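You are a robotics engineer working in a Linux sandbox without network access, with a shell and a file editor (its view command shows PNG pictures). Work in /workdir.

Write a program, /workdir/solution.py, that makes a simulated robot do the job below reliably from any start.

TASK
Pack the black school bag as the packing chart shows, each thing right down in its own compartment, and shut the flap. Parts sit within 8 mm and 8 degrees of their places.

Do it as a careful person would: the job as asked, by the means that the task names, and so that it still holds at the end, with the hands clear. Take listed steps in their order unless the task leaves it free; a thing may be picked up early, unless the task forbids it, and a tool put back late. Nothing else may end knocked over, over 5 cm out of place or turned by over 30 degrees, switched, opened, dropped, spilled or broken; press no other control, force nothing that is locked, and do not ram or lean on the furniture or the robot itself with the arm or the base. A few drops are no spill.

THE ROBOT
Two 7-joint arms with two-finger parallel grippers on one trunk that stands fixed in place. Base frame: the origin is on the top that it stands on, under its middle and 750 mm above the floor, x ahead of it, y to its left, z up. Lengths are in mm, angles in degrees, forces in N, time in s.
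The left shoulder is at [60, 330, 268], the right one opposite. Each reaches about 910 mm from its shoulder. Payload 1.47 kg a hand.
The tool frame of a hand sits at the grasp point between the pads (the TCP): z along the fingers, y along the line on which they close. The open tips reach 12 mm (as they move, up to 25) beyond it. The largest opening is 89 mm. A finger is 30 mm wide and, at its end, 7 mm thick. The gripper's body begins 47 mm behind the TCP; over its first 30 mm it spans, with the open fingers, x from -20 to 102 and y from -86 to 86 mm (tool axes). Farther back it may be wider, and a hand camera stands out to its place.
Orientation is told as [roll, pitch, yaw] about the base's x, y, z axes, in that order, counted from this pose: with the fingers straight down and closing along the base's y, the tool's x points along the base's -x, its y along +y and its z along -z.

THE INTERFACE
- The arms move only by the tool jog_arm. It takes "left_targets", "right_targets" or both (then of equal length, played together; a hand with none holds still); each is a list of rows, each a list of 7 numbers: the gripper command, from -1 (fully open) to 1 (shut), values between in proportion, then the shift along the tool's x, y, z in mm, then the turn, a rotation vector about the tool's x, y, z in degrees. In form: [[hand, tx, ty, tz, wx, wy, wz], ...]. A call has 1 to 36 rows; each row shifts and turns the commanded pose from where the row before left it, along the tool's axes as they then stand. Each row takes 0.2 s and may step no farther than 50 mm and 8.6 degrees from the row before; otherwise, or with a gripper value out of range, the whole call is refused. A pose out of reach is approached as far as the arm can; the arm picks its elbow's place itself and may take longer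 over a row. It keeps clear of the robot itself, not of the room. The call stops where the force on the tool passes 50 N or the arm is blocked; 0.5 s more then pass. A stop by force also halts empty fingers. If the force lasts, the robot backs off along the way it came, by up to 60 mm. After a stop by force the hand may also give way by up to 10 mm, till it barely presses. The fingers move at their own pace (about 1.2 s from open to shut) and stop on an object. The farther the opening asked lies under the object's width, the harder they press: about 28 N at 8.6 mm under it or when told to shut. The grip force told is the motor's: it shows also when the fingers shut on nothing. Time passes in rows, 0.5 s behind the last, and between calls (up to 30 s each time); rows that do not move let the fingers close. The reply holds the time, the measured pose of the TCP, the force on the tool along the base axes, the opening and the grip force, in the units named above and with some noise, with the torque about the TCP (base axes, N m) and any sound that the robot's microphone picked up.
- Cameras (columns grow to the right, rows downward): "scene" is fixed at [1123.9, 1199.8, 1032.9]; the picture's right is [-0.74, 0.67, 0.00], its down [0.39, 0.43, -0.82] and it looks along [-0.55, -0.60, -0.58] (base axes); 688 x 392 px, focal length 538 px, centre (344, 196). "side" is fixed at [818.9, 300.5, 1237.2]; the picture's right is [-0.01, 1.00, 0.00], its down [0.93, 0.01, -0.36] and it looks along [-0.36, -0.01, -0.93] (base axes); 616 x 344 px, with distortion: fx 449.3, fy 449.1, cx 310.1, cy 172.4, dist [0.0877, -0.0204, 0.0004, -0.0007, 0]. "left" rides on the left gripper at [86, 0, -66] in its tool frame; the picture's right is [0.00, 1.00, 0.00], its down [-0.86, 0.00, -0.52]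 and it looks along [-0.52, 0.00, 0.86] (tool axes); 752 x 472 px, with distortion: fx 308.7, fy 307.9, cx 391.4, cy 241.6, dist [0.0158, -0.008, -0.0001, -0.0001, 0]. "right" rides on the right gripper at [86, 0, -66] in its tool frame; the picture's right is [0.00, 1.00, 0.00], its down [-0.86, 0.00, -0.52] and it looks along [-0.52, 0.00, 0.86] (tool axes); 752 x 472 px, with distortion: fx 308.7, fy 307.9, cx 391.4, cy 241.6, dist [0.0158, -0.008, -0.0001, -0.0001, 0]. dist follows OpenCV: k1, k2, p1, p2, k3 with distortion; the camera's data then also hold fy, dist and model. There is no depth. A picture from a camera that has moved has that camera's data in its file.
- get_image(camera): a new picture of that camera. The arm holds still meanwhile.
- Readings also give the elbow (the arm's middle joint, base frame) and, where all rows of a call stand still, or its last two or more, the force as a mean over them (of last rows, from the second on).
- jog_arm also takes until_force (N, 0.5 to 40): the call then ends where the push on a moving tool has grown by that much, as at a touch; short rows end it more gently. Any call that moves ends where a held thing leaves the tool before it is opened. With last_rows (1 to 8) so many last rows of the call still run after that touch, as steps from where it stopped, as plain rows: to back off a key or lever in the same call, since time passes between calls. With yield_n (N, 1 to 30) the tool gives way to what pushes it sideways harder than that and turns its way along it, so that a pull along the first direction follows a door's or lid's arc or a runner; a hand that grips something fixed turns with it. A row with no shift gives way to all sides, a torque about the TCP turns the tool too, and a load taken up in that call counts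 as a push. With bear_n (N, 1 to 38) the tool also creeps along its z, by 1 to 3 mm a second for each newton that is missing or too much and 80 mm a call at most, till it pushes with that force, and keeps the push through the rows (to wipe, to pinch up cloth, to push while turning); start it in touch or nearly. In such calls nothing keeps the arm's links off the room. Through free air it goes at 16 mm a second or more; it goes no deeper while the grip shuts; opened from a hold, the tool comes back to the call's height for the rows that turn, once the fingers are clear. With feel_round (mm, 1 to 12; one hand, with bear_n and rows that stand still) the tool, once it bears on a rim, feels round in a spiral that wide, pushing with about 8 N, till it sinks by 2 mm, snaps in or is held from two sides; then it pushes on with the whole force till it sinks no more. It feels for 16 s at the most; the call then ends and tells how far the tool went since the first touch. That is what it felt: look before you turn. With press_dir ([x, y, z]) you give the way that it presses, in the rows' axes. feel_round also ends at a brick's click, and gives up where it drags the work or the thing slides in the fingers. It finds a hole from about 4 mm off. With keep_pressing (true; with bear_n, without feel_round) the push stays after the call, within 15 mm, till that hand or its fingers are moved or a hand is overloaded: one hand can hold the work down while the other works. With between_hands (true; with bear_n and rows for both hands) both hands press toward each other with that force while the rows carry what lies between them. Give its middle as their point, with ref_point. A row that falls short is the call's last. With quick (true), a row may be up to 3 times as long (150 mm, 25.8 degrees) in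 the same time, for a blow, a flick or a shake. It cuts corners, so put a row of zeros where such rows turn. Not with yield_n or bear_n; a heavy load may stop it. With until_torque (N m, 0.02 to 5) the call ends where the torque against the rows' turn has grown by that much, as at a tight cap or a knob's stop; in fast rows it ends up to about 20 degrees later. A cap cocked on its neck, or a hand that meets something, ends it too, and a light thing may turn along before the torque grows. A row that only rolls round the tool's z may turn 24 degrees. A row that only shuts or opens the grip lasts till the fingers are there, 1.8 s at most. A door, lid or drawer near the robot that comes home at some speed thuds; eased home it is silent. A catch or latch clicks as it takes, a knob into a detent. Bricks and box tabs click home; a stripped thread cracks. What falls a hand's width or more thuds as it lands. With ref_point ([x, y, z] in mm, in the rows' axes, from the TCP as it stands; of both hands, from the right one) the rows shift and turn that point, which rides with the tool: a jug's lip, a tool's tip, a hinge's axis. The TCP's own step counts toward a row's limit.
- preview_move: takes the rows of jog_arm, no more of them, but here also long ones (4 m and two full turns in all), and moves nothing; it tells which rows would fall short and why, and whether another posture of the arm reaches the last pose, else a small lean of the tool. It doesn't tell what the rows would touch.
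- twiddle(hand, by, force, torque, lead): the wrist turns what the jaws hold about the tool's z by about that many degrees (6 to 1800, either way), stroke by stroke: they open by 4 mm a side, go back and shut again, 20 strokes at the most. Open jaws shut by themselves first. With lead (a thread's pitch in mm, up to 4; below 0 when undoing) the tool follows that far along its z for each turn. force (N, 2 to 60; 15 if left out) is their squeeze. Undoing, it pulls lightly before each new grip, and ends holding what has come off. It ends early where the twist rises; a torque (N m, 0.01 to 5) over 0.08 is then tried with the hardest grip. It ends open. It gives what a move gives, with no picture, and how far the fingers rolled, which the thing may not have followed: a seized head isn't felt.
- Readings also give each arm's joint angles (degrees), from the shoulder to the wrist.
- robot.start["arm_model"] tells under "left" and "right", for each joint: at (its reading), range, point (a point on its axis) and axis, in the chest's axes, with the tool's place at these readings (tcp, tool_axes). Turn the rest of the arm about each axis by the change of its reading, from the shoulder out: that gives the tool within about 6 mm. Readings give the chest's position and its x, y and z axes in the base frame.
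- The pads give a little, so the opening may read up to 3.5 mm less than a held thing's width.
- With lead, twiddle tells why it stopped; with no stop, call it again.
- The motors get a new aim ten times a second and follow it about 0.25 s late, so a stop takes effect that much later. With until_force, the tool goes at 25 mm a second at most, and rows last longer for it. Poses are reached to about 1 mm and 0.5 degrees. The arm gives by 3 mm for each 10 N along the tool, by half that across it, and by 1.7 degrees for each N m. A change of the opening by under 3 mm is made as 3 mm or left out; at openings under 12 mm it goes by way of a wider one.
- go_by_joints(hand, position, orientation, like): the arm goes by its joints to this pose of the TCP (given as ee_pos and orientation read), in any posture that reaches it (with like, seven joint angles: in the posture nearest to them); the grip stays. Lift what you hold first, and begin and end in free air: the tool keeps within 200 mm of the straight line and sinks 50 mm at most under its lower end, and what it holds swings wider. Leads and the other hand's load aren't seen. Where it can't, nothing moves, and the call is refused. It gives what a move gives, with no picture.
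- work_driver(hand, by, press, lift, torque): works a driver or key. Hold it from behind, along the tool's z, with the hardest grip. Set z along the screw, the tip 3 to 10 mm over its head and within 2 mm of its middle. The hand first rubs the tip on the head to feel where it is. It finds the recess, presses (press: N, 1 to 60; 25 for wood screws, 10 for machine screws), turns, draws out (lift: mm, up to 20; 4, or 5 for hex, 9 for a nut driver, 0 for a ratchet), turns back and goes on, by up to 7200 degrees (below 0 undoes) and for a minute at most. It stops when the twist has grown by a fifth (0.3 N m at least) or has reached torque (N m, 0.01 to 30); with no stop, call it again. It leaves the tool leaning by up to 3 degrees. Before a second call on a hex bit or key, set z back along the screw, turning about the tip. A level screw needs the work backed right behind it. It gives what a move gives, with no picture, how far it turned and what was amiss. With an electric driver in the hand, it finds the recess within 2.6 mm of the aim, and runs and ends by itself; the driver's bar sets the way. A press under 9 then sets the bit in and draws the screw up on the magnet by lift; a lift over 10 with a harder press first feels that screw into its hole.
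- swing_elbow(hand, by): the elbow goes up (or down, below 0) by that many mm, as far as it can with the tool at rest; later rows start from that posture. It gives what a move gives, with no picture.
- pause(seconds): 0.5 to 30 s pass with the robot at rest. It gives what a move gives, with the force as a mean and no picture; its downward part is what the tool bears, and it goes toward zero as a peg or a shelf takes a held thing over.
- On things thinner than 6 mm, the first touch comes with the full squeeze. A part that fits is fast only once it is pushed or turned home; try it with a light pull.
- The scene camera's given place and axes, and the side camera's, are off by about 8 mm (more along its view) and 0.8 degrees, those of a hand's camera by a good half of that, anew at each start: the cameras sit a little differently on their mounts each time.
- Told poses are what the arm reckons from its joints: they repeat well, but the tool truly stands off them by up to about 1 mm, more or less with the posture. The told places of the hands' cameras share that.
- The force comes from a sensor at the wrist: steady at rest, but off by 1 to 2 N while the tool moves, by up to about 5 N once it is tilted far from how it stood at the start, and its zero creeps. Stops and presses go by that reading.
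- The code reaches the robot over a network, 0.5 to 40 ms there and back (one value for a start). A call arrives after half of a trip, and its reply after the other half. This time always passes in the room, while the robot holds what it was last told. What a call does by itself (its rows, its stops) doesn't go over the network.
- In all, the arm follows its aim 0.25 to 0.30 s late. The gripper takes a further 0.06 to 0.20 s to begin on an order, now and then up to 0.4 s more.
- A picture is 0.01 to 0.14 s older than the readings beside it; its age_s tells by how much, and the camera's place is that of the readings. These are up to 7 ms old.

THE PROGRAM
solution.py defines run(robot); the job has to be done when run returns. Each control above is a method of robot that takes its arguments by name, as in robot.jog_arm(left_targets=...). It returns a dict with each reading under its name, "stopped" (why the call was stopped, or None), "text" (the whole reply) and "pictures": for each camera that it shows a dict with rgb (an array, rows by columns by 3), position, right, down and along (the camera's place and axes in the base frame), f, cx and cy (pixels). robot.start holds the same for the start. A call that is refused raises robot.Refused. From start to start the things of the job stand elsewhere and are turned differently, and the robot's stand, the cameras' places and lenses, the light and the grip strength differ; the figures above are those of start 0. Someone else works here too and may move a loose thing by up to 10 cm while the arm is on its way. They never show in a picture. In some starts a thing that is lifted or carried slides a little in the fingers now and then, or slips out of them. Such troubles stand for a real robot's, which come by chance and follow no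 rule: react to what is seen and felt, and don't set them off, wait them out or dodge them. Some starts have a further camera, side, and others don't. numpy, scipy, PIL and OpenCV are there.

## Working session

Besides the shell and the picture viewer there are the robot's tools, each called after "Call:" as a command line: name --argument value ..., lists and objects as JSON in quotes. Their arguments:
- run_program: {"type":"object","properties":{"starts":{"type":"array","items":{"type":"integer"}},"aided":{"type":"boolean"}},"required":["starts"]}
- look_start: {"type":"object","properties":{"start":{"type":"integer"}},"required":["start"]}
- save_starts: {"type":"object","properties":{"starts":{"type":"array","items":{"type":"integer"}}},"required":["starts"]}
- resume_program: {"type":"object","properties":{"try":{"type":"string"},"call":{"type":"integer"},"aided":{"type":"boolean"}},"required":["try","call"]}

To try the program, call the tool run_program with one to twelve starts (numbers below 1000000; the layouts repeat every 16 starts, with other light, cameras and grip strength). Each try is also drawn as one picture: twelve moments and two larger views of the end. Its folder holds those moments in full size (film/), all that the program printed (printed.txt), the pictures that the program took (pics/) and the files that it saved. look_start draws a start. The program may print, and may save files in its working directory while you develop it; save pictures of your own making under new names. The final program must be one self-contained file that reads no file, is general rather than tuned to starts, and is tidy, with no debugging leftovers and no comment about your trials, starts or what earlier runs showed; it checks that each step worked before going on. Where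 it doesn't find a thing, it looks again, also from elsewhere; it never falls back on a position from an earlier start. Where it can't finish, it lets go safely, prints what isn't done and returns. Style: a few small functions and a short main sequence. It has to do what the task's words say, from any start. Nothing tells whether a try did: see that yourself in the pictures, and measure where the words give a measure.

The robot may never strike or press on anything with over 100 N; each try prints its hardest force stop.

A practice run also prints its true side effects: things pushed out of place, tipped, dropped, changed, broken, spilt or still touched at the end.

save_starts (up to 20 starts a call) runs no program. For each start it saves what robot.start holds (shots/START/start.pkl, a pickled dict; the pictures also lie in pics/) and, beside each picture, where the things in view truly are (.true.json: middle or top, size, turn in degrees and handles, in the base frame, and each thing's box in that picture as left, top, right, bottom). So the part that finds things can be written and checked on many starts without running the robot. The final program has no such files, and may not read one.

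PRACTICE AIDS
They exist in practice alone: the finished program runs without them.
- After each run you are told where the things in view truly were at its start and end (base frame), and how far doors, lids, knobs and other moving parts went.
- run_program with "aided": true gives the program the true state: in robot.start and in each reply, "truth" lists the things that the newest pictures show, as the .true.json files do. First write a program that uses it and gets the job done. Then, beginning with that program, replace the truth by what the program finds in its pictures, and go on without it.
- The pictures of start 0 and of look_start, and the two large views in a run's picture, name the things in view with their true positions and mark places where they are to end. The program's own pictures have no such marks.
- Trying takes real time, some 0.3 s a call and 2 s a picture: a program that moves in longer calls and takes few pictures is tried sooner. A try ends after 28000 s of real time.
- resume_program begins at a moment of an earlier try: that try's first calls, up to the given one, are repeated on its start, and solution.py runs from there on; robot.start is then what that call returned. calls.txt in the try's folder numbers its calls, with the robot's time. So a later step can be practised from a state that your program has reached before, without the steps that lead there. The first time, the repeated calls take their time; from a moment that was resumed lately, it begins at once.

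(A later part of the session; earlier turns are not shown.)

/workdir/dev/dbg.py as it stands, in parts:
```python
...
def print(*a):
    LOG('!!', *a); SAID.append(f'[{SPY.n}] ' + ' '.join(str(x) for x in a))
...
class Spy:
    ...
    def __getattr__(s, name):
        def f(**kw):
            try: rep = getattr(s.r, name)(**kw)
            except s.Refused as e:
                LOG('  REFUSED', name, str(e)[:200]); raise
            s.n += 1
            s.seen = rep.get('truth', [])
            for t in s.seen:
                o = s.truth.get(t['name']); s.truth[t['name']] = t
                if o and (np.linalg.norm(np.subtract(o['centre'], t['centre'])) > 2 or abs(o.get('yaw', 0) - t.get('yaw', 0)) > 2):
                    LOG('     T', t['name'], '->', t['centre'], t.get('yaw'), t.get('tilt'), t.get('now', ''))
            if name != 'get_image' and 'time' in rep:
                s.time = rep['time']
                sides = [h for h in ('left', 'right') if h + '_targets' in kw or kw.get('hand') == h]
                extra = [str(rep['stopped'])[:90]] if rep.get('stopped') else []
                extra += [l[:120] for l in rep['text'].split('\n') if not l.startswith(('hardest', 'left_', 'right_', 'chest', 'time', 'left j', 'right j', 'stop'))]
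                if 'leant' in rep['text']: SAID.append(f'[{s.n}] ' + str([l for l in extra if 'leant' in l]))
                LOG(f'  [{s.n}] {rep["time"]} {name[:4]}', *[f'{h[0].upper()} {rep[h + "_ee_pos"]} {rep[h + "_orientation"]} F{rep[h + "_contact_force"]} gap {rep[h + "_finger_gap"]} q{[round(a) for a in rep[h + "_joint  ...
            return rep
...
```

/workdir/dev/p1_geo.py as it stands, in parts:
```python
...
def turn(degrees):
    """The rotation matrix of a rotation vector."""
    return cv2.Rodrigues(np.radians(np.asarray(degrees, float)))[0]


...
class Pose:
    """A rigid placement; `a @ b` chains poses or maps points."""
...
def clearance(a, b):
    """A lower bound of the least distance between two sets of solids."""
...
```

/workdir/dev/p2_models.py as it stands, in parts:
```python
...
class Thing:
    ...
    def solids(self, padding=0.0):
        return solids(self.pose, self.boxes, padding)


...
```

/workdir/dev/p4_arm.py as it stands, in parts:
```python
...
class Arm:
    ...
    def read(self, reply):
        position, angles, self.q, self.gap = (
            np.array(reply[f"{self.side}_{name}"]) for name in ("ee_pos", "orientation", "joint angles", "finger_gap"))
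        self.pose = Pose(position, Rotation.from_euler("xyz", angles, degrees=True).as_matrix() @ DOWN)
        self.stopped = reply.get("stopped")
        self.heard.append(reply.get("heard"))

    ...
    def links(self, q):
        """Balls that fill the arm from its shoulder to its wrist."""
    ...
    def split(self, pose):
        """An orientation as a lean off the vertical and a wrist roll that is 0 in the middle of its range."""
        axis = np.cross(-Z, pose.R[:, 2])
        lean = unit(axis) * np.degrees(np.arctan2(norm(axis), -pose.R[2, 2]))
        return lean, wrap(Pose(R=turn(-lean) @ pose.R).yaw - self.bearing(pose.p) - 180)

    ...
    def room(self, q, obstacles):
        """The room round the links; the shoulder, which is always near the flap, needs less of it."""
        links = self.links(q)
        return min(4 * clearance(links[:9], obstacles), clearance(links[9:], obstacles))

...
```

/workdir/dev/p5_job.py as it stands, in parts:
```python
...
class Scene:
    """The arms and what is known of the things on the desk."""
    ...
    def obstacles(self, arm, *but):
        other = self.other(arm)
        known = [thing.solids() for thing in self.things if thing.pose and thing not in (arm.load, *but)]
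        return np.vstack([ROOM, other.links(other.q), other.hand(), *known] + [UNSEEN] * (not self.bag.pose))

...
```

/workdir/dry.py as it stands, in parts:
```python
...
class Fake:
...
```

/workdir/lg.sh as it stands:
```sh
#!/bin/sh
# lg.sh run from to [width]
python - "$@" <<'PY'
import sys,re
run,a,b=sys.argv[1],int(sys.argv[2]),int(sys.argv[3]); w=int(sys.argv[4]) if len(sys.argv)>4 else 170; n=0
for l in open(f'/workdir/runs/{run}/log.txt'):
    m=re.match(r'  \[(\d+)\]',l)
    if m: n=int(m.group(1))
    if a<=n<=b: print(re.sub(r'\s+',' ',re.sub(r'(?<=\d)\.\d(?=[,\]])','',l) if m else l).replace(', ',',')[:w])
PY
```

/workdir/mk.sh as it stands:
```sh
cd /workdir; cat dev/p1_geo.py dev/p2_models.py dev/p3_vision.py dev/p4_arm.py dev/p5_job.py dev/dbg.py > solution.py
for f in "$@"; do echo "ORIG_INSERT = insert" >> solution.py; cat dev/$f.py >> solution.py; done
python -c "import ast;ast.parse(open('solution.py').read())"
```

Call:
run_program --starts '[48,49,51,52,54,55,56,57,58,59,61,62]' --aided true

```text
start 48: the program ran to its end; ended at 454 s after 251 calls; force stops 0; side effects: none; picture: runs/021_start48/film.png
truly, at the start (base frame, mm): school bag middle [340.0, 228.0, 87.0], turned 89.0 degrees; frosted document case middle [277.0, -102.0, 89.0], turned 91.0 degrees; white magazine middle [325.0, -101.0, 86.0], turned 91.0 degrees; beige reading book middle [373.0, -100.0, 83.0], turned 91.0 degrees; green exercise book middle [421.0, -99.0, 80.0], turned 91.0 degrees; red dictionary middle [336.0, 499.0, 54.0], turned 91.0 degrees; small pencil tin middle [469.0, -98.0, 88.0], turned 91.0 degrees; small teal flask middle [270.0, 571.0, 82.0], turned 91.0 degrees; flowered pencil case middle [416.0, 509.0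, 20.0], turned -179.0 degrees; school bag flap middle [202.0, 229.0, 240.0], turned to 150.0 degrees (shut 0.0, open 150.0); school things tray middle [351.0, 514.0, 6.0], turned 91.0 degrees; book rack middle [373.0, -100.0, 28.0], turned 91.0 degrees
truly, at the end (base frame, mm): school bag middle [340.0, 228.0, 87.0], turned 89.0 degrees; frosted document case middle [274.0, -102.0, 89.0], turned 91.0 degrees; white magazine middle [284.0, -34.0, 164.0], turned 156.0 degrees; beige reading book middle [339.0, 195.0, 81.0], turned 89.0 degrees; green exercise book middle [363.0, 196.0, 78.0], turned 89.0 degrees; red dictionary middle [396.0, 149.0, 90.0], turned 89.0 degrees; small pencil tin middle [395.0, 269.0, 86.0], turned 89.0 degrees; small teal flask middle [197.0, 556.0, 34.0], turned 43.0 degrees; flowered pencil case middle [372.0, 349.0, 85.0], turned 89.0 degrees; school bag flap middle [202.0, 229.0, 240.0], turned to 150.0 degrees (shut 0.0, open 150.0); book rack middle [373.0, -100.0, 28.0], turned 91.0 degrees; school things tray middle [351.0, 514.0, 6.0], turned 91.0 degrees
truly, parts that move: school bag flap turns from 0 (shut) to 150 (open) degrees: 150 at the start, 150 to 150 on the way, 150 at the end
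[56] DROP teal f 40 [197, 555, 34] 43 100 | [251] DROP white  169 [284, -34, 164] 156 83 cpu 101

start 49: the program ran to its end; ended at 266 s after 127 calls; force stops 0; side effects: none; picture: runs/021_start49/film.png
truly, at the start (base frame, mm): school bag middle [329.0, 214.0, 87.0], turned 88.0 degrees; frosted document case middle [276.0, -94.0, 89.0], turned 78.0 degrees; white magazine middle [323.0, -104.0, 86.0], turned 78.0 degrees; beige reading book middle [369.0, -114.0, 83.0], turned 78.0 degrees; green exercise book middle [416.0, -124.0, 80.0], turned 78.0 degrees; red dictionary middle [361.0, 490.0, 54.0], turned 93.0 degrees; small pencil tin middle [463.0, -134.0, 88.0], turned 78.0 degrees; small teal flask middle [292.0, 559.0, 82.0], turned 93.0 degrees; flowered pencil case middle [441.0, 503.0, 20.0], turned -177.0 degrees; school bag flap middle [191.0, 219.0, 240.0], turned to 150.0 degrees (shut 0.0, open 150.0); school things tray middle [375.0, 506.0, 6.0], turned 93.0 degrees; book rack middle [369.0, -114.0, 28.0], turned 78.0 degrees
truly, at the end (base frame, mm): school bag middle [329.0, 214.0, 87.0], turned 88.0 degrees; frosted document case middle [276.0, -94.0, 89.0], turned 78.0 degrees; white magazine middle [323.0, -104.0, 86.0], turned 78.0 degrees; beige reading book middle [369.0, -114.0, 83.0], turned 78.0 degrees; green exercise book middle [415.0, -124.0, 80.0], turned 78.0 degrees; red dictionary middle [383.0, 133.0, 90.0], turned 88.0 degrees; small pencil tin middle [436.0, -110.0, 134.0], turned 78.0 degrees; small teal flask middle [309.0, 334.0, 84.0], turned 172.0 degrees; flowered pencil case middle [381.0, 514.0, 20.0], turned -167.0 degrees; book rack middle [369.0, -114.0, 28.0],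 turned 78.0 degrees; school bag flap middle [191.0, 219.0, 240.0], turned to 150.0 degrees (shut 0.0, open 150.0); school things tray middle [375.0, 506.0, 6.0], turned 93.0 degrees
truly, parts that move: school bag flap turns from 0 (shut) to 150 (open) degrees: 150 at the start, 150 to 150 on the way, 150 at the end
[100] the flowered pencil case is not where it was seen | [127] DROP pencil 33 [436, -110, 134] 78 13 cpu 101

start 51: the program ran to its end; ended at 494 s after 280 calls; force stops 0; side effects: sb case was dropped, not set down; sb pouch was dropped, not set down; picture: runs/021_start51/film.png
truly, at the start (base frame, mm): school bag middle [349.0, 210.0, 87.0], turned 85.0 degrees; frosted document case middle [284.0, -143.0, 89.0], turned 99.0 degrees; white magazine middle [331.0, -136.0, 86.0], turned 99.0 degrees; beige reading book middle [379.0, -128.0, 83.0], turned 99.0 degrees; green exercise book middle [426.0, -121.0, 80.0], turned 99.0 degrees; red dictionary middle [338.0, 507.0, 54.0], turned 97.0 degrees; small pencil tin middle [473.0, -113.0, 88.0], turned 99.0 degrees; small teal flask middle [265.0, 572.0, 82.0], turned 97.0 degrees; flowered pencil case middle [417.0, 525.0, 20.0], turned -173.0 degrees; school bag flap middle [211.0, 222.0, 240.0], turned to 150.0 degrees (shut 0.0, open 150.0); book rack middle [379.0, -128.0, 28.0], turned 99.0 degrees; school things tray middle [351.0, 524.0, 6.0], turned 97.0 degrees
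truly, at the end (base frame, mm): school bag middle [349.0, 210.0, 87.0], turned 85.0 degrees; frosted document case middle [151.0, -61.0, 9.0], turned 85.0 degrees; white magazine middle [322.0, 178.0, 84.0], turned 85.0 degrees; beige reading book middle [347.0, 177.0, 81.0], turned 85.0 degrees; green exercise book middle [368.0, 174.0, 78.0], turned 85.0 degrees; red dictionary middle [397.0, 126.0, 90.0], turned 85.0 degrees; small pencil tin middle [408.0, 247.0, 86.0], turned 85.0 degrees; small teal flask middle [336.0, 333.0, 84.0], turned 173.0 degrees; flowered pencil case middle [339.0, 448.0, 36.0], turned -83.0 degrees; school bag flap middle [211.0, 222.0, 240.0], turned to 150.0 degrees (shut 0.0, open 150.0); book rack middle [379.0, -128.0, 28.0], turned 99.0 degrees; school things tray middle [351.0, 523.0, 6.0], turned 97.0 degrees
truly, parts that move: school bag flap turns from 0 (shut) to 150 (open) degrees: 150 at the start, 150 to 150 on the way, 150 at the end
[137] DROP flower 6 [339, 448, 36] -83 87 | [280] DROP docume 55 [151, -61, 9] 85 90 cpu 99

start 52: the program ran to its end; ended at 393 s after 203 calls; force stops 0; side effects: none; picture: runs/021_start52/film.png
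truly, at the start (base frame, mm): school bag middle [306.0, 202.0, 87.0], turned 78.0 degrees; frosted document case middle [274.0, -124.0, 89.0], turned 85.0 degrees; white magazine middle [322.0, -128.0, 86.0], turned 85.0 degrees; beige reading book middle [370.0, -132.0, 83.0], turned 85.0 degrees; green exercise book middle [418.0, -136.0, 80.0], turned 85.0 degrees; red dictionary middle [360.0, 500.0, 54.0], turned 90.0 degrees; small pencil tin middle [465.0, -139.0, 88.0], turned 85.0 degrees; small teal flask middle [295.0, 573.0, 82.0], turned 90.0 degrees; flowered pencil case middle [440.0, 509.0, 20.0], turned 180.0 degrees; school bag flap middle [171.0, 231.0, 240.0], turned to 150.0 degrees (shut 0.0, open 150.0); school things tray middle [375.0, 515.0, 6.0], turned 90.0 degrees; book rack middle [370.0, -132.0, 28.0], turned 85.0 degrees
truly, at the end (base frame, mm): school bag middle [306.0, 202.0, 87.0], turned 78.0 degrees; frosted document case middle [273.0, -124.0, 89.0], turned 85.0 degrees; white magazine middle [322.0, -128.0, 86.0], turned 85.0 degrees; beige reading book middle [370.0, -132.0, 83.0], turned 85.0 degrees; green exercise book middle [139.0, -103.0, 8.0], turned -4.0 degrees; red dictionary middle [346.0, 113.0, 90.0], turned 78.0 degrees; small pencil tin middle [371.0, 232.0, 86.0], turned 78.0 degrees; small teal flask middle [207.0, 566.0, 32.0], turned 79.0 degrees; flowered pencil case middle [361.0, 312.0, 85.0], turned 78.0 degrees; school bag flap middle [171.0, 231.0, 240.0], turned to 150.0 degrees (shut 0.0, open 150.0); book rack middle [370.0, -132.0, 28.0], turned 85.0 degrees; school things tray middle [375.0, 515.0, 6.0], turned 90.0 degrees
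truly, parts that move: school bag flap turns from 0 (shut) to 150 (open) degrees: 150 at the start, 150 to 150 on the way, 150 at the end
[56] DROP teal f 53 [207, 566, 32] 79 98 | [159] blocked pencil tin | [203] DROP green  171 [139, -103, 8] -4 90 cpu 109

start 54: the program ran to its end; ended at 399 s after 220 calls; force stops 0; side effects: none; picture: runs/021_start54/film.png
truly, at the start (base frame, mm): school bag middle [329.0, 211.0, 87.0], turned 89.0 degrees; frosted document case middle [282.0, -138.0, 89.0], turned 96.0 degrees; white magazine middle [330.0, -133.0, 86.0], turned 96.0 degrees; beige reading book middle [378.0, -128.0, 83.0], turned 96.0 degrees; green exercise book middle [426.0, -123.0, 80.0], turned 96.0 degrees; red dictionary middle [344.0, 498.0, 54.0], turned 98.0 degrees; small pencil tin middle [473.0, -118.0, 88.0], turned 96.0 degrees; small teal flask middle [269.0, 561.0, 82.0], turned 98.0 degrees; flowered pencil case middle [422.0, 519.0, 20.0], turned -172.0 degrees; school bag flap middle [191.0, 213.0, 240.0], turned to 150.0 degrees (shut 0.0, open 150.0); school things tray middle [357.0, 515.0, 6.0], turned 98.0 degrees; book rack middle [378.0, -128.0, 28.0], turned 96.0 degrees
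truly, at the end (base frame, mm): school bag middle [329.0, 211.0, 87.0], turned 89.0 degrees; frosted document case middle [283.0, -138.0, 89.0], turned 96.0 degrees; white magazine middle [330.0, -133.0, 86.0], turned 96.0 degrees; beige reading book middle [298.0, 132.0, 192.0], turned 30.0 degrees; green exercise book middle [351.0, 177.0, 78.0], turned 89.0 degrees; red dictionary middle [383.0, 132.0, 90.0], turned 89.0 degrees; small pencil tin middle [388.0, 254.0, 87.0], turned 89.0 degrees; small teal flask middle [305.0, 333.0, 84.0], turned 180.0 degrees; flowered pencil case middle [445.0, 446.0, 27.0], turned 173.0 degrees; school bag flap middle [191.0, 213.0, 240.0], turned to 150.0 degrees (shut 0.0, open 150.0); book rack middle [378.0, -128.0, 28.0], turned 96.0 degrees; school things tray middle [357.0, 515.0, 6.0], turned 98.0 degrees
truly, parts that move: school bag flap turns from 0 (shut) to 150 (open) degrees: 150 at the start, 150 to 150 on the way, 150 at the end
[136] DROP flower 7 [445, 446, 27] 173 90 | [220] DROP beige  183 [298, 132, 192] 30 79 cpu 88

start 55: the program ran to its end; ended at 480 s after 280 calls; force stops 0; side effects: none; picture: runs/021_start55/film.png
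truly, at the start (base frame, mm): school bag middle [336.0, 214.0, 87.0], turned 89.0 degrees; frosted document case middle [276.0, -139.0, 89.0], turned 103.0 degrees; white magazine middle [323.0, -129.0, 86.0], turned 103.0 degrees; beige reading book middle [370.0, -118.0, 83.0], turned 103.0 degrees; green exercise book middle [417.0, -108.0, 80.0], turned 103.0 degrees; red dictionary middle [357.0, 490.0, 54.0], turned 94.0 degrees; small pencil tin middle [464.0, -97.0, 88.0], turned 103.0 degrees; small teal flask middle [288.0, 559.0, 82.0], turned 94.0 degrees; flowered pencil case middle [436.0, 504.0, 20.0], turned -176.0 degrees; school bag flap middle [198.0, 217.0, 240.0], turned to 150.0 degrees (shut 0.0, open 150.0); school things tray middle [371.0, 506.0, 6.0], turned 94.0 degrees; book rack middle [370.0, -118.0, 28.0], turned 103.0 degrees
truly, at the end (base frame, mm): school bag middle [336.0, 214.0, 87.0], turned 89.0 degrees; frosted document case middle [276.0, -60.0, 122.0], turned -167.0 degrees; white magazine middle [315.0, 182.0, 84.0], turned 89.0 degrees; beige reading book middle [337.0, 181.0, 81.0], turned 89.0 degrees; green exercise book middle [359.0, 181.0, 78.0], turned 89.0 degrees; red dictionary middle [326.0, 423.0, 25.0], turned 1.0 degrees; small pencil tin middle [395.0, 254.0, 86.0], turned 89.0 degrees; small teal flask middle [311.0, 336.0, 84.0], turned 152.0 degrees; flowered pencil case middle [371.0, 334.0, 85.0], turned 89.0 degrees; school bag flap middle [198.0, 217.0, 240.0], turned to 150.0 degrees (shut 0.0, open 150.0); book rack middle [370.0, -118.0, 28.0], turned 103.0 degrees; school things tray middle [371.0, 506.0, 6.0], turned 94.0 degrees
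truly, parts that move: school bag flap turns from 0 (shut) to 150 (open) degrees: 150 at the start, 150 to 150 on the way, 150 at the end
[85] DROP red di 128 [326, 423, 25] 1 95 | [280] DROP docume 183 [276, -60, 122] -167 90 cpu 90

start 56: the program ran to its end; ended at 396 s after 221 calls; force stops 0; side effects: none; picture: runs/021_start56/film.png
truly, at the start (base frame, mm): school bag middle [341.0, 187.0, 87.0], turned 91.0 degrees; frosted document case middle [253.0, -129.0, 89.0], turned 81.0 degrees; white magazine middle [300.0, -137.0, 86.0], turned 81.0 degrees; beige reading book middle [347.0, -144.0, 83.0], turned 81.0 degrees; green exercise book middle [395.0, -152.0, 80.0], turned 81.0 degrees; red dictionary middle [357.0, 500.0, 54.0], turned 88.0 degrees; small pencil tin middle [442.0, -160.0, 88.0], turned 81.0 degrees; small teal flask middle [294.0, 575.0, 82.0], turned 88.0 degrees; flowered pencil case middle [437.0, 506.0, 20.0], turned 178.0 degrees; school bag flap middle [203.0, 185.0, 240.0], turned to 150.0 degrees (shut 0.0, open 150.0); school things tray middle [372.0, 514.0, 6.0], turned 88.0 degrees; book rack middle [347.0, -144.0, 28.0], turned 81.0 degrees
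truly, at the end (base frame, mm): school bag middle [341.0, 187.0, 87.0], turned 91.0 degrees; frosted document case middle [252.0, -129.0, 89.0], turned 81.0 degrees; white magazine middle [300.0, -137.0, 86.0], turned 81.0 degrees; beige reading book middle [358.0, -102.0, 136.0], turned 79.0 degrees; green exercise book middle [364.0, 154.0, 78.0], turned 91.0 degrees; red dictionary middle [399.0, 109.0, 90.0], turned 91.0 degrees; small pencil tin middle [398.0, 230.0, 86.0], turned 91.0 degrees; small teal flask middle [315.0, 307.0, 84.0], turned -8.0 degrees; flowered pencil case middle [531.0, 738.0, 16.0], turned -52.0 degrees; school bag flap middle [203.0, 186.0, 240.0], turned to 150.0 degrees (shut 0.0, open 150.0); book rack middle [347.0, -145.0, 28.0], turned 81.0 degrees; school things tray middle [372.0, 514.0, 6.0], turned 88.0 degrees
truly, parts that move: school bag flap turns from 0 (shut) to 150 (open) degrees: 150 at the start, 150 to 150 on the way, 150 at the end
[136] DROP flower 3 [531, 738, 16] -52 90 | [221] DROP beige  107 [358, -102, 136] 79 37 cpu 88

start 57: the program ran to its end; ended at 514 s after 279 calls; force stops 0; side effects: none; picture: runs/021_start57/film.png
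truly, at the start (base frame, mm): school bag middle [332.0, 223.0, 87.0], turned 84.0 degrees; frosted document case middle [284.0, -132.0, 89.0], turned 99.0 degrees; white magazine middle [332.0, -125.0, 86.0], turned 99.0 degrees; beige reading book middle [379.0, -118.0, 83.0], turned 99.0 degrees; green exercise book middle [427.0, -111.0, 80.0], turned 99.0 degrees; red dictionary middle [350.0, 507.0, 54.0], turned 88.0 degrees; small pencil tin middle [474.0, -103.0, 88.0], turned 99.0 degrees; small teal flask middle [287.0, 582.0, 82.0], turned 88.0 degrees; flowered pencil case middle [430.0, 513.0, 20.0], turned 178.0 degrees; school bag flap middle [194.0, 237.0, 240.0], turned to 150.0 degrees (shut 0.0, open 150.0); book rack middle [379.0, -118.0, 28.0], turned 99.0 degrees; school things tray middle [365.0, 521.0, 6.0], turned 88.0 degrees
truly, at the end (base frame, mm): school bag middle [332.0, 224.0, 87.0], turned 84.0 degrees; frosted document case middle [128.0, -31.0, 9.0], turned 82.0 degrees; white magazine middle [306.0, 193.0, 84.0], turned 84.0 degrees; beige reading book middle [328.0, 191.0, 81.0], turned 84.0 degrees; green exercise book middle [349.0, 189.0, 78.0], turned 84.0 degrees; red dictionary middle [380.0, 140.0, 90.0], turned 84.0 degrees; small pencil tin middle [391.0, 260.0, 86.0], turned 84.0 degrees; small teal flask middle [320.0, 348.0, 84.0], turned 111.0 degrees; flowered pencil case middle [450.0, 718.0, 16.0], turned -35.0 degrees; school bag flap middle [194.0, 237.0, 240.0], turned to 150.0 degrees (shut 0.0, open 150.0); book rack middle [379.0, -118.0, 28.0], turned 99.0 degrees; school things tray middle [365.0, 521.0, 6.0], turned 88.0 degrees
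truly, parts that move: school bag flap turns from 0 (shut) to 150 (open) degrees: 150 at the start, 150 to 150 on the way, 150 at the end
[136] DROP flower 22 [450, 718, 16] -35 90 | [279] DROP docume 89 [128, -31, 9] 82 90 cpu 139

start 58: the program ran to its end; ended at 432 s after 250 calls; force stops 0; side effects: none; picture: runs/021_start58/film.png
truly, at the start (base frame, mm): school bag middle [345.0, 197.0, 87.0], turned 83.0 degrees; frosted document case middle [273.0, -118.0, 89.0], turned 88.0 degrees; white magazine middle [321.0, -119.0, 86.0], turned 88.0 degrees; beige reading book middle [369.0, -121.0, 83.0], turned 88.0 degrees; green exercise book middle [417.0, -123.0, 80.0], turned 88.0 degrees; red dictionary middle [358.0, 494.0, 54.0], turned 87.0 degrees; small pencil tin middle [465.0, -124.0, 88.0], turned 88.0 degrees; small teal flask middle [297.0, 570.0, 82.0], turned 87.0 degrees; flowered pencil case middle [438.0, 499.0, 20.0], turned 177.0 degrees; school bag flap middle [208.0, 215.0, 240.0], turned to 150.0 degrees (shut 0.0, open 150.0); book rack middle [369.0, -121.0, 28.0], turned 88.0 degrees; school things tray middle [374.0, 508.0, 6.0], turned 87.0 degrees
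truly, at the end (base frame, mm): school bag middle [345.0, 197.0, 87.0], turned 83.0 degrees; frosted document case middle [274.0, -118.0, 89.0], turned 88.0 degrees; white magazine middle [326.0, -86.0, 82.0], turned 88.0 degrees; beige reading book middle [341.0, 164.0, 81.0], turned 82.0 degrees; green exercise book middle [363.0, 162.0, 78.0], turned 83.0 degrees; red dictionary middle [388.0, 113.0, 90.0], turned 82.0 degrees; small pencil tin middle [406.0, 232.0, 86.0], turned 82.0 degrees; small teal flask middle [334.0, 319.0, 84.0], turned 123.0 degrees; flowered pencil case middle [465.0, 422.0, 26.0], turned -165.0 degrees; book rack middle [369.0, -121.0, 28.0], turned 88.0 degrees; school bag flap middle [208.0, 215.0, 240.0], turned to 150.0 degrees (shut 0.0, open 150.0); school things tray middle [374.0, 508.0, 6.0], turned 87.0 degrees
truly, parts that move: school bag flap turns from 0 (shut) to 150 (open) degrees: 150 at the start, 150 to 150 on the way, 150 at the end
[136] DROP flower 6 [465, 422, 26] -165 86 | [250] DROP white  27 [326, -86, 82] 88 20 cpu 94

start 59: the program ran to its end; ended at 324 s after 179 calls; force stops 0; side effects: none; picture: runs/021_start59/film.png
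truly, at the start (base frame, mm): school bag middle [323.0, 205.0, 87.0], turned 85.0 degrees; frosted document case middle [283.0, -134.0, 89.0], turned 95.0 degrees; white magazine middle [330.0, -129.0, 86.0], turned 95.0 degrees; beige reading book middle [378.0, -124.0, 83.0], turned 95.0 degrees; green exercise book middle [426.0, -120.0, 80.0], turned 95.0 degrees; red dictionary middle [354.0, 491.0, 54.0], turned 85.0 degrees; small pencil tin middle [474.0, -115.0, 88.0], turned 95.0 degrees; small teal flask middle [295.0, 569.0, 82.0], turned 85.0 degrees; flowered pencil case middle [434.0, 493.0, 20.0], turned 175.0 degrees; school bag flap middle [185.0, 216.0, 240.0], turned to 150.0 degrees (shut 0.0, open 150.0); school things tray middle [370.0, 505.0, 6.0], turned 85.0 degrees; book rack middle [378.0, -124.0, 28.0], turned 95.0 degrees
truly, at the end (base frame, mm): school bag middle [323.0, 205.0, 87.0], turned 85.0 degrees; frosted document case middle [283.0, -134.0, 89.0], turned 95.0 degrees; white magazine middle [330.0, -129.0, 86.0], turned 95.0 degrees; beige reading book middle [378.0, -124.0, 83.0], turned 95.0 degrees; green exercise book middle [425.0, -106.0, 80.0], turned 95.0 degrees; red dictionary middle [371.0, 123.0, 90.0], turned 85.0 degrees; small pencil tin middle [474.0, -116.0, 88.0], turned 95.0 degrees; small teal flask middle [305.0, 327.0, 84.0], turned 129.0 degrees; flowered pencil case middle [313.0, 531.0, 35.0], turned 175.0 degrees; book rack middle [378.0, -124.0, 28.0], turned 95.0 degrees; school bag flap middle [185.0, 216.0, 240.0], turned to 150.0 degrees (shut 0.0, open 150.0); school things tray middle [370.0, 505.0, 6.0], turned 85.0 degrees
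truly, parts that move: school bag flap turns from 0 (shut) to 150 (open) degrees: 150 at the start, 150 to 150 on the way, 150 at the end
[136] DROP flower 27 [313, 531, 35] 175 87 | [153] the pencil tin is not in the fingers | [179] DROP green  32 [425, -106, 80] 95 0 cpu 83

start 61: the program ran to its end; ended at 495 s after 267 calls; force stops 0; side effects: none; picture: runs/021_start61/film.png
truly, at the start (base frame, mm): school bag middle [357.0, 215.0, 87.0], turned 90.0 degrees; frosted document case middle [289.0, -154.0, 89.0], turned 106.0 degrees; white magazine middle [335.0, -141.0, 86.0], turned 106.0 degrees; beige reading book middle [381.0, -128.0, 83.0], turned 106.0 degrees; green exercise book middle [427.0, -114.0, 80.0], turned 106.0 degrees; red dictionary middle [351.0, 492.0, 54.0], turned 86.0 degrees; small pencil tin middle [473.0, -101.0, 88.0], turned 106.0 degrees; small teal flask middle [290.0, 569.0, 82.0], turned 86.0 degrees; flowered pencil case middle [431.0, 496.0, 20.0], turned 176.0 degrees; school bag flap middle [219.0, 216.0, 240.0], turned to 150.0 degrees (shut 0.0, open 150.0); school things tray middle [367.0, 506.0, 6.0], turned 86.0 degrees; book rack middle [381.0, -128.0, 28.0], turned 106.0 degrees
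truly, at the end (base frame, mm): school bag middle [357.0, 215.0, 87.0], turned 90.0 degrees; frosted document case middle [377.0, -115.0, 64.0], turned 103.0 degrees; white magazine middle [333.0, 182.0, 84.0], turned 89.0 degrees; beige reading book middle [355.0, 182.0, 81.0], turned 89.0 degrees; green exercise book middle [378.0, 183.0, 78.0], turned 89.0 degrees; red dictionary middle [410.0, 137.0, 90.0], turned 89.0 degrees; small pencil tin middle [474.0, -103.0, 88.0], turned 106.0 degrees; small teal flask middle [201.0, 531.0, 32.0], turned 79.0 degrees; flowered pencil case middle [387.0, 335.0, 85.0], turned 89.0 degrees; book rack middle [381.0, -127.0, 28.0], turned 106.0 degrees; school bag flap middle [219.0, 216.0, 240.0], turned to 150.0 degrees (shut 0.0, open 150.0); school things tray middle [367.0, 506.0, 6.0], turned 86.0 degrees
truly, parts that move: school bag flap turns from 0 (shut) to 150 (open) degrees: 150 at the start, 150 to 150 on the way, 150 at the end
[56] DROP teal f 65 [201, 531, 32] 79 98 | [154] the pencil tin is not in the fingers | [267] DROP docume 29 [377, -115, 64] 103 90 cpu 114

start 62: the program ran to its end; ended at 401 s after 221 calls; force stops 0; side effects: none; picture: runs/021_start62/film.png
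truly, at the start (base frame, mm): school bag middle [359.0, 199.0, 87.0], turned 103.0 degrees; frosted document case middle [278.0, -139.0, 89.0], turned 90.0 degrees; white magazine middle [326.0, -139.0, 86.0], turned 90.0 degrees; beige reading book middle [374.0, -139.0, 83.0], turned 90.0 degrees; green exercise book middle [422.0, -140.0, 80.0], turned 90.0 degrees; red dictionary middle [347.0, 509.0, 54.0], turned 86.0 degrees; small pencil tin middle [470.0, -140.0, 88.0], turned 90.0 degrees; small teal flask middle [287.0, 586.0, 82.0], turned 86.0 degrees; flowered pencil case middle [427.0, 512.0, 20.0], turned 176.0 degrees; school bag flap middle [225.0, 167.0, 240.0], turned to 150.0 degrees (shut 0.0, open 150.0); book rack middle [374.0, -139.0, 28.0], turned 90.0 degrees; school things tray middle [363.0, 523.0, 6.0], turned 86.0 degrees
truly, at the end (base frame, mm): school bag middle [359.0, 199.0, 87.0], turned 103.0 degrees; frosted document case middle [278.0, -139.0, 89.0], turned 90.0 degrees; white magazine middle [324.0, -139.0, 86.0], turned 90.0 degrees; beige reading book middle [368.0, -77.0, 154.0], turned 112.0 degrees; green exercise book middle [390.0, 174.0, 78.0], turned 104.0 degrees; red dictionary middle [431.0, 137.0, 90.0], turned 104.0 degrees; small pencil tin middle [404.0, 255.0, 86.0], turned 104.0 degrees; small teal flask middle [307.0, 308.0, 84.0], turned -157.0 degrees; flowered pencil case middle [368.0, 440.0, 36.0], turned -94.0 degrees; school bag flap middle [225.0, 167.0, 240.0], turned to 150.0 degrees (shut 0.0, open 150.0); book rack middle [374.0, -139.0, 28.0], turned 90.0 degrees; school things tray middle [363.0, 523.0, 6.0], turned 86.0 degrees
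truly, parts that move: school bag flap turns from 0 (shut) to 150 (open) degrees: 150 at the start, 150 to 150 on the way, 150 at the end
[109] ['the left upper arm leant on something, up to 5 N'] | [136] DROP flower 12 [368, 440, 36] -94 87 | [221] DROP beige  126 [368, -77, 154] 112 63 cpu 94
```

```bash
cd /workdir && sed -n '269,273p' runs/020_start39/calls.txt | cut -c1-250; grep -h -E "gap (6|7|16|17|18|24|32|41|54)\.[0-9]/" runs/010_start7/printed.txt | sed 's/.*\(\[[0-9]*\]\) \([0-9.]*\) jog_arm \([LR]\) \[[^,]*,[^,]*, \([0-9.]*\)\].*gap \([0-9./]*\).*/\1 \2 z\4 \5/' | tr '\n' ';' | cut -c1-2500; echo; ./lg.sh 021_start62 100 112 200; ./lg.sh 021_start52 150 166 190
```

```text
269 456.2 s jog_arm
270 457.6 s jog_arm
271 460.0 s jog_arm
272 461.3 s jog_arm
273 462.5 s jog_arm
[29] 42.5 z107.1 32.1/20.8;[46] 61.4 z107.1 32.1/21.0;[47] 62.8 z167.8 32.1/20.7;[48] 64.1 z304.1 32.1/21.4;[49] 66.9 z304.2 32.1/20.8;[52] 68.0 z292.6 32.1/20.8;[53] 70.8 z238.7 32.1/20.9;[56] 72.2 z231.1 32.1/20.6;[57] 75.3 z199.1 32.1/20.9;[58] 78.5 z147.1 32.1/20.7;[111] 134.6 z163.4 41.7/20.6;[112] 135.9 z223.6 41.7/20.7;[113] 137.2 z359.3 41.1/21.1;[114] 139.4 z358.8 41.1/20.9;[117] 140.4 z349.6 41.1/20.8;[118] 143.2 z296.0 41.1/20.5;[121] 144.6 z287.6 41.1/20.6;[122] 147.7 z255.5 41.1/20.4;[140] 170.3 z171.3 24.0/21.2;[141] 171.8 z232.5 24.0/10.6;[158] 190.2 z172.1 24.0/20.4;[175] 208.8 z171.5 24.0/21.3;[176] 210.2 z231.5 24.0/21.2;[177] 211.7 z362.7 24.0/20.8;[178] 215.2 z364.3 24.0/21.2;[181] 217.0 z354.8 24.0/20.6;[182] 219.7 z300.8 24.0/20.9;[185] 220.9 z294.2 24.0/20.8;[186] 224.0 z262.8 24.0/21.3;[187] 228.4 z173.7 24.0/21.4;[204] 248.9 z155.9 7.2/21.5;[205] 250.3 z216.5 6.9/20.7;[206] 251.7 z348.6 6.9/20.5;[207] 254.2 z347.7 6.9/21.4;[210] 255.2 z342.9 6.9/21.0;[211] 257.9 z289.2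 6.9/20.5;[214] 259.4 z281.0 6.9/20.4;[215] 262.5 z249.2 6.9/21.0;[216] 266.7 z160.8 6.9/21.3;[233] 286.6 z162.6 16.8/20.5;[234] 288.2 z222.4 16.8/21.1;[235] 289.5 z354.0 16.8/21.3;[236] 291.9 z354.8 16.8/21.5;[239] 292.9 z345.1 16.8/20.8;[240] 295.6 z290.7 16.8/21.2;[243] 297.0 z282.5 16.8/21.0;[244] 300.1 z250.3 16.8/20.7;[245] 303.7 z176.8 16.8/21.3;[262] 322.2 z167.9 6.9/20.5;[263] 323.6 z227.6 6.9/20.5;[264] 324.9 z359.7 6.9/20.1;[265] 327.3 z359.5 6.9/20.8;[268] 328.3 z353.3 6.9/21.2;[269] 331.2 z299.7 6.9/20.6;[272] 332.6 z291.9 6.9/20.6;[273] 335.8 z259.5 6.9/20.8;[274] 339.6 z183.0 6.9/20.6;[291] 358.6 z173.5 18.0/20.9;[292] 359.9 z233.6 18.0/21.3;[293] 361.3 z367.3 18.0/21.1;[294] 363.8 z367.3 18.0/21.0;[297] 364.9 z355.4 18.0/20.7;[298] 367.7 z301.3 18.0/21.0;[301] 369.2 z294.5 18.0/21.0;[302] 372.4 z261.9 18.0/21.1;[303] 375.2 z209.4 18.0/20.7;[304] 376.1 z209.3 24.3/0.0;[305] 377.7 z249.0 24.3/0.1;[306] 378.8 z329.5 24.3/0.0;

 [100] 215.7 jog_ L [433,573,35] [-0,22,85] F[-0,-0,-0] gap 54.1 q[-18,26,-23,118,30,58,-156] 
 T flowered pencil case -> [429.0,512.0,311.0] 176.0 90 
 [101] 218.6 jog_ L [433,572,326] [-0,22,85] F[-0,-0,-1] gap 54.1 q[-18,7,-25,93,18,97,-138] 
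 T flowered pencil case -> [434.0,555.0,283.0] -135.0 1 
 [102] 221.6 go_b L [445,545,345] [0,-67,134] F[-0,0,-0] gap 54.1 q[-3,19,0,91,-50,117,-51] 
 T flowered pencil case -> [433.0,556.0,143.0] -135.0 1 
 [103] 223.2 jog_ L [444,545,205] [0,-67,134] F[-0,-0,-0] gap 54.1 q[-7,27,3,100,-47,105,-38] 
follow regard flowered pencil case 0.85 [433.3 557. 142.4] [ 0.3 0.2 135.2] ['104:0.74','105:0.79'] err [ 0.3 1. -0.6] yaw -135.0 tilt 1 
regard flowered pencil case slide [-1.2 -0. -1.7 0.1 -0.2 0. ] err [ 0.3 1. -0.6] yaw -135.0 tilt 1 bag err [ 1.9 0.3 -0. ] yaw 103.0 tilt 0 
 T flowered pencil case -> [432.0,557.0,100.0] -135.0 1 
 [106] 225.8 jog_ L [443,546,162] [0,-67,134] F[-0,-0,-0] gap 54.1 q[-7,31,3,102,-47,101,-34] 
 T flowered pencil case -> [432.0,557.0,83.0] -135.0 1 
 [107] 228.4 jog_ L [443,547,145] [0,-67,134] F[-0,-0,0] gap 54.1 q[-7,33,2,102,-47,100,-33] ['stopped in row 11 (left hand): the force on the tool changed by as much as was asked; the '] 
 [108] 229.6 jog_ L [443,547,145] [0,-67,134] F[-0,0,0] gap 71.9 q[-7,33,2,102,-47,100,-33] 
 [109] 230.8 jog_ L [482,507,169] [0,-67,134] F[-1,-0,-0] gap 71.9 q[-3,37,4,91,-44,107,-35] ['the left upper arm leant on something,up to 5 N'] 
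 [110] 232.3 jog_ L [482,507,329] [0,-67,134] F[-1,0,-0] gap 71.9 q[0,27,2,81,-49,121,-50] 
 [111] 233.5 jog_ L [482,507,330] [0,-67,134] F[-0,0,-0] gap 88.8 q[0,27,2,81,-49,122,-50] 
 [112] 235.2 go_b L [440,557,340] [0,-2,179] F[-0,-0,0] gap 88.8 q[-10,-5,-19,104,-3,83,-29] 
 [150] 315.0 jog_ R [464,-147,228] [-0,14,-94] F[0,0,-0] gap 24.0 q[20,-9,-1,128,16,56,-75] 
 T small pencil tin -> [372.0,233.0,286.0] 78.0 1 
 [151] 319.1 jog_ R [370,225,365] [-0,14,-102] F[-0,0,-0] gap 24.0 q[38,25,31,68,-10,76,-12] 
follow regard pencil tin 0.62 [371. 232. 284.4] [ -0.7 0.1 -12.2] ['152:0.60','153:0.57'] err [-0. -1. -0.6] yaw 78.0 tilt 1 
follow track_bag school bag 0.95 [306.5 201.5 -0. ] [ -0. 0. -12.1] ['152:0.94','153:0.92'] err [ 0.5 -0.5 -0. ] yaw 78.0 tilt 0 
regard pencil tin slide [ 0.2 0.7 3.9 -0.6 -0.1 -0.2] err [ 0.1 -0.9 -0.3] yaw 78.0 tilt 1 bag err [ 0.6 -0.5 -0. ] yaw 78.0 tilt 0 
 T small pencil tin -> [371.0,232.0,272.0] 78.0 0 
 [154] 320.5 jog_ R [368,223,351] [-0,14,-102] F[-0,0,-1] gap 24.0 q[36,23,32,74,-9,72,-12] 
 T small pencil tin -> [370.0,232.0,216.0] 78.0 0 
 [155] 323.3 jog_ R [368,224,296] [-0,14,-102] F[0,0,-1] gap 24.0 q[35,23,31,84,-9,62,-12] 
follow regard pencil tin 0.78 [370. 231.4 214.4] [ -0.1 0.1 -12.3] ['156:0.72','157:0.75'] err [-0. -0.6 -1.6] yaw 78.0 tilt 0 
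follow track_bag school bag 0.92 [306.7 201.5 0. ] [ -0. 0. -12.1] ['156:0.91','157:0.90'] err [ 0.7 -0.5 0. ] yaw 78.0 tilt 0 
regard pencil tin slide [ 0.1 0.1 -0.9 -0. 0.1 -0.2] err [ 0. -0.4 -1.4] yaw 78.0 tilt 0 bag err [ 0.6 -0.5 -0. ] yaw 78.0 tilt 0 
 T small pencil tin -> [370.0,233.0,209.0] 78.0 0 
 [158] 325.0 jog_ R [368,224,289] [-0,14,-102] F[-0,0,-1] gap 24.0 q[34,23,31,85,-9,61,-12] 
 T small pencil tin -> [370.0,233.0,193.0] 78.0 0 
 [159] 327.3 jog_ R [368,224,273] [-0,14,-102] F[0,0,-0] gap 24.0 q[34,23,31,87,-9,59,-12] ['stopped in row 9 (right hand): the force on the tool changed by as much as was asked; the '] 
lower pencil tin False [ -0.7 1.6 105.5 -0. 0.1 -0.4] err [-0.2 -0.9 -1.5] yaw 78.0 tilt 0 
 T small pencil tin -> [370.0,232.0,281.0] 78.0 0 
 [160] 329.7 jog_ R [368,224,361] [-0,14,-101] F[-0,0,-1] gap 24.0 q[36,24,32,72,-9,74,-12] 
follow regard pencil tin 0.68 [370. 231.7 279.9] [ 0.2 -0. -12.1] ['161:0.61','162:0.67'] err [ 0. -0.3 -1.1] yaw 78.0 tilt 0 
follow track_bag school bag 0.94 [306.6 201.4 -0. ] [ -0. 0. -12.1] ['161:0.93','162:0.90'] err [ 0.6 -0.6 -0. ] yaw 78.0 tilt 0 
regard pencil tin slide [ 0.1 0.5 0.7 0.3 -0.1 -0.2] err [ 0.1 -0. -0.9] yaw 78.0 tilt 0 bag err [ 0.6 -0.5 -0. ] yaw 78.0 tilt 0 
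 T small pencil tin -> [370.0,231.0,271.0] 78.0 0 
 [163] 331.3 jog_ R [369,222,350] [-0,14,-101] F[0,0,-0] gap 24.0 q[36,23,32,74,-8,72,-13] 
 T small pencil tin -> [371.0,231.0,216.0] 78.0 0 
 [164] 334.2 jog_ R [369,223,295] [-0,14,-101] F[0,0,-1] gap 24.0 q[34,23,31,84,-8,63,-13] 
follow regard pencil tin 0.8 [370.6 230.5 214.4] [ -0.1 0.2 -11.8] ['165:0.71','166:0.81'] err [-0.4 -0.5 -1.6] yaw 78.0 tilt 0 
follow track_bag school bag 0.93 [306.6 201.5 0. ] [ -0. 0. -12.1] ['165:0.91','166:0.91'] err [ 0.6 -0.5 0. ] yaw 78.0 tilt 0 
regard pencil tin slide [-0.1 -0.5 -0.3 -0.2 0.2 -0.1] err [-0.5 -0.4 -1.6] yaw 78.0 tilt 0 bag err [ 0.6 -0.5 -0. ] yaw 78.0 tilt 0 
 T small pencil tin -> [371.0,231.0,209.0] 78.0 0 
```

```bash
cd /workdir && sed -i 's| gap {rep\[h + "_finger_gap"\]} q| gap {rep[h + "_finger_gap"]}/{rep[h + "_finger_force"]:.0f} q|' dev/dbg.py && sh mk.sh && timeout 200 python - <<'E'
import sys; sys.argv=['x']
exec(open('dry.py').read().split("if __name__")[0])
R=Fake(14); sc=Scene(R); sc.bag.pose=Pose((360.9,199.3,0),turn(Z*13))
for name,bp in (('est',Pose((360.9,199.3,0),turn(Z*13))),('true',Pose((359,199,0),turn(Z*13)))):
  sc.bag.pose=bp
  for q in ([-7,33,2,102,-47,100,-33],[-3,37,4,91,-44,107,-35]):
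    L=sc.left.links(np.array(q,float)); ob=sc.flap.solids()
    print(name,q,[round(clearance(L[i:i+1],ob)) for i in range(14)], sc.left.room(np.array(q,float),sc.obstacles(sc.left)))
E
```

```text
est [-7, 33, 2, 102, -47, 100, -33] [23, 31, 25, 27, 17, 17, 28, 24, 35, 60, 60, 60, 60, 60] 60.0
est [-3, 37, 4, 91, -44, 107, -35] [21, 37, 28, 29, 17, 12, 24, 16, 25, 60, 60, 60, 60, 60] 47.71364514035224
true [-7, 33, 2, 102, -47, 100, -33] [21, 29, 23, 25, 16, 15, 26, 23, 35, 60, 60, 60, 60, 60] 60.0
true [-3, 37, 4, 91, -44, 107, -35] [20, 35, 26, 28, 15, 10, 22, 14, 24, 60, 60, 60, 60, 60] 41.466277965913605
```

Call:
run_program --starts '[39,40,33]' --aided true

```text
start 39: the program ran to its end; ended at 542 s after 319 calls; force stops 0; side effects: none; picture: runs/022_start39/film.png
truly, at the start (base frame, mm): school bag middle [336.0, 214.0, 87.0], turned 89.0 degrees; frosted document case middle [276.0, -139.0, 89.0], turned 103.0 degrees; white magazine middle [323.0, -129.0, 86.0], turned 103.0 degrees; beige reading book middle [370.0, -118.0, 83.0], turned 103.0 degrees; green exercise book middle [417.0, -108.0, 80.0], turned 103.0 degrees; red dictionary middle [357.0, 490.0, 54.0], turned 94.0 degrees; small pencil tin middle [464.0, -97.0, 88.0], turned 103.0 degrees; small teal flask middle [288.0, 559.0, 82.0], turned 94.0 degrees; flowered pencil case middle [436.0, 504.0, 20.0], turned -176.0 degrees; school bag flap middle [198.0, 217.0, 240.0], turned to 150.0 degrees (shut 0.0, open 150.0); school things tray middle [371.0, 506.0, 6.0], turned 94.0 degrees; book rack middle [370.0, -118.0, 28.0], turned 103.0 degrees
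truly, at the end (base frame, mm): school bag middle [336.0, 214.0, 87.0], turned 89.0 degrees; frosted document case middle [290.0, 185.0, 87.0], turned 89.0 degrees; white magazine middle [314.0, 182.0, 84.0], turned 89.0 degrees; beige reading book middle [334.0, 183.0, 81.0], turned 89.0 degrees; green exercise book middle [359.0, 182.0, 78.0], turned 88.0 degrees; red dictionary middle [389.0, 136.0, 90.0], turned 88.0 degrees; small pencil tin middle [394.0, 254.0, 86.0], turned 88.0 degrees; small teal flask middle [314.0, 337.0, 84.0], turned 169.0 degrees; flowered pencil case middle [370.0, 333.0, 85.0], turned 88.0 degrees; school bag flap middle [377.0, 213.0, 162.0], turned to -0.0 degrees (shut 0.0, open 150.0); book rack middle [370.0, -118.0, 28.0], turned 103.0 degrees; school things tray middle [371.0, 506.0, 6.0], turned 94.0 degrees
truly, parts that move: school bag flap turns from 0 (shut) to 150 (open) degrees: 150 at the start, -0 to 150 on the way, -0 at the end
[157] pack: the pencil tin is not in the fingers | [179] blocked pencil tin | [319] Done. cpu 97

start 40: the program ran to its end; ended at 491 s after 294 calls; force stops 0; side effects: none; picture: runs/022_start40/film.png
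truly, at the start (base frame, mm): school bag middle [341.0, 187.0, 87.0], turned 91.0 degrees; frosted document case middle [253.0, -129.0, 89.0], turned 81.0 degrees; white magazine middle [300.0, -137.0, 86.0], turned 81.0 degrees; beige reading book middle [347.0, -144.0, 83.0], turned 81.0 degrees; green exercise book middle [395.0, -152.0, 80.0], turned 81.0 degrees; red dictionary middle [357.0, 500.0, 54.0], turned 88.0 degrees; small pencil tin middle [442.0, -160.0, 88.0], turned 81.0 degrees; small teal flask middle [294.0, 575.0, 82.0], turned 88.0 degrees; flowered pencil case middle [437.0, 506.0, 20.0], turned 178.0 degrees; school bag flap middle [203.0, 185.0, 240.0], turned to 150.0 degrees (shut 0.0, open 150.0); book rack middle [347.0, -144.0, 28.0], turned 81.0 degrees; school things tray middle [372.0, 514.0, 6.0], turned 88.0 degrees
truly, at the end (base frame, mm): school bag middle [341.0, 187.0, 87.0], turned 91.0 degrees; frosted document case middle [298.0, 155.0, 87.0], turned 91.0 degrees; white magazine middle [321.0, 155.0, 84.0], turned 90.0 degrees; beige reading book middle [342.0, 155.0, 81.0], turned 90.0 degrees; green exercise book middle [364.0, 156.0, 78.0], turned 91.0 degrees; red dictionary middle [397.0, 110.0, 90.0], turned 91.0 degrees; small pencil tin middle [397.0, 229.0, 86.0], turned 90.0 degrees; small teal flask middle [315.0, 308.0, 84.0], turned 134.0 degrees; flowered pencil case middle [370.0, 308.0, 85.0], turned 90.0 degrees; school bag flap middle [382.0, 188.0, 162.0], turned to -0.0 degrees (shut 0.0, open 150.0); book rack middle [347.0, -144.0, 28.0], turned 81.0 degrees; school things tray middle [372.0, 514.0, 6.0], turned 88.0 degrees
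truly, parts that move: school bag flap turns from 0 (shut) to 150 (open) degrees: 150 at the start, -0 to 150 on the way, -0 at the end
[294] Done. cpu 86

start 33: the program ran to its end; ended at 514 s after 307 calls; force stops 0; side effects: none; picture: runs/022_start33/film.png
truly, at the start (base frame, mm): school bag middle [329.0, 214.0, 87.0], turned 88.0 degrees; frosted document case middle [276.0, -94.0, 89.0], turned 78.0 degrees; white magazine middle [323.0, -104.0, 86.0], turned 78.0 degrees; beige reading book middle [369.0, -114.0, 83.0], turned 78.0 degrees; green exercise book middle [416.0, -124.0, 80.0], turned 78.0 degrees; red dictionary middle [361.0, 490.0, 54.0], turned 93.0 degrees; small pencil tin middle [463.0, -134.0, 88.0], turned 78.0 degrees; small teal flask middle [292.0, 559.0, 82.0], turned 93.0 degrees; flowered pencil case middle [441.0, 503.0, 20.0], turned -177.0 degrees; school bag flap middle [191.0, 219.0, 240.0], turned to 150.0 degrees (shut 0.0, open 150.0); book rack middle [369.0, -114.0, 28.0], turned 78.0 degrees; school things tray middle [375.0, 506.0, 6.0], turned 93.0 degrees
truly, at the end (base frame, mm): school bag middle [329.0, 214.0, 87.0], turned 88.0 degrees; frosted document case middle [283.0, 185.0, 87.0], turned 88.0 degrees; white magazine middle [307.0, 182.0, 84.0], turned 88.0 degrees; beige reading book middle [329.0, 182.0, 81.0], turned 88.0 degrees; green exercise book middle [352.0, 182.0, 78.0], turned 88.0 degrees; red dictionary middle [383.0, 133.0, 90.0], turned 88.0 degrees; small pencil tin middle [390.0, 254.0, 86.0], turned 88.0 degrees; small teal flask middle [308.0, 335.0, 84.0], turned 157.0 degrees; flowered pencil case middle [365.0, 332.0, 85.0], turned 88.0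 degrees; school bag flap middle [370.0, 213.0, 162.0], turned to -0.0 degrees (shut 0.0, open 150.0); book rack middle [369.0, -114.0, 28.0], turned 78.0 degrees; school things tray middle [375.0, 506.0, 6.0], turned 93.0 degrees
truly, parts that move: school bag flap turns from 0 (shut) to 150 (open) degrees: 150 at the start, -0 to 150 on the way, -0 at the end
[225] blocked beige reading book | [307] Done. cpu 99
```

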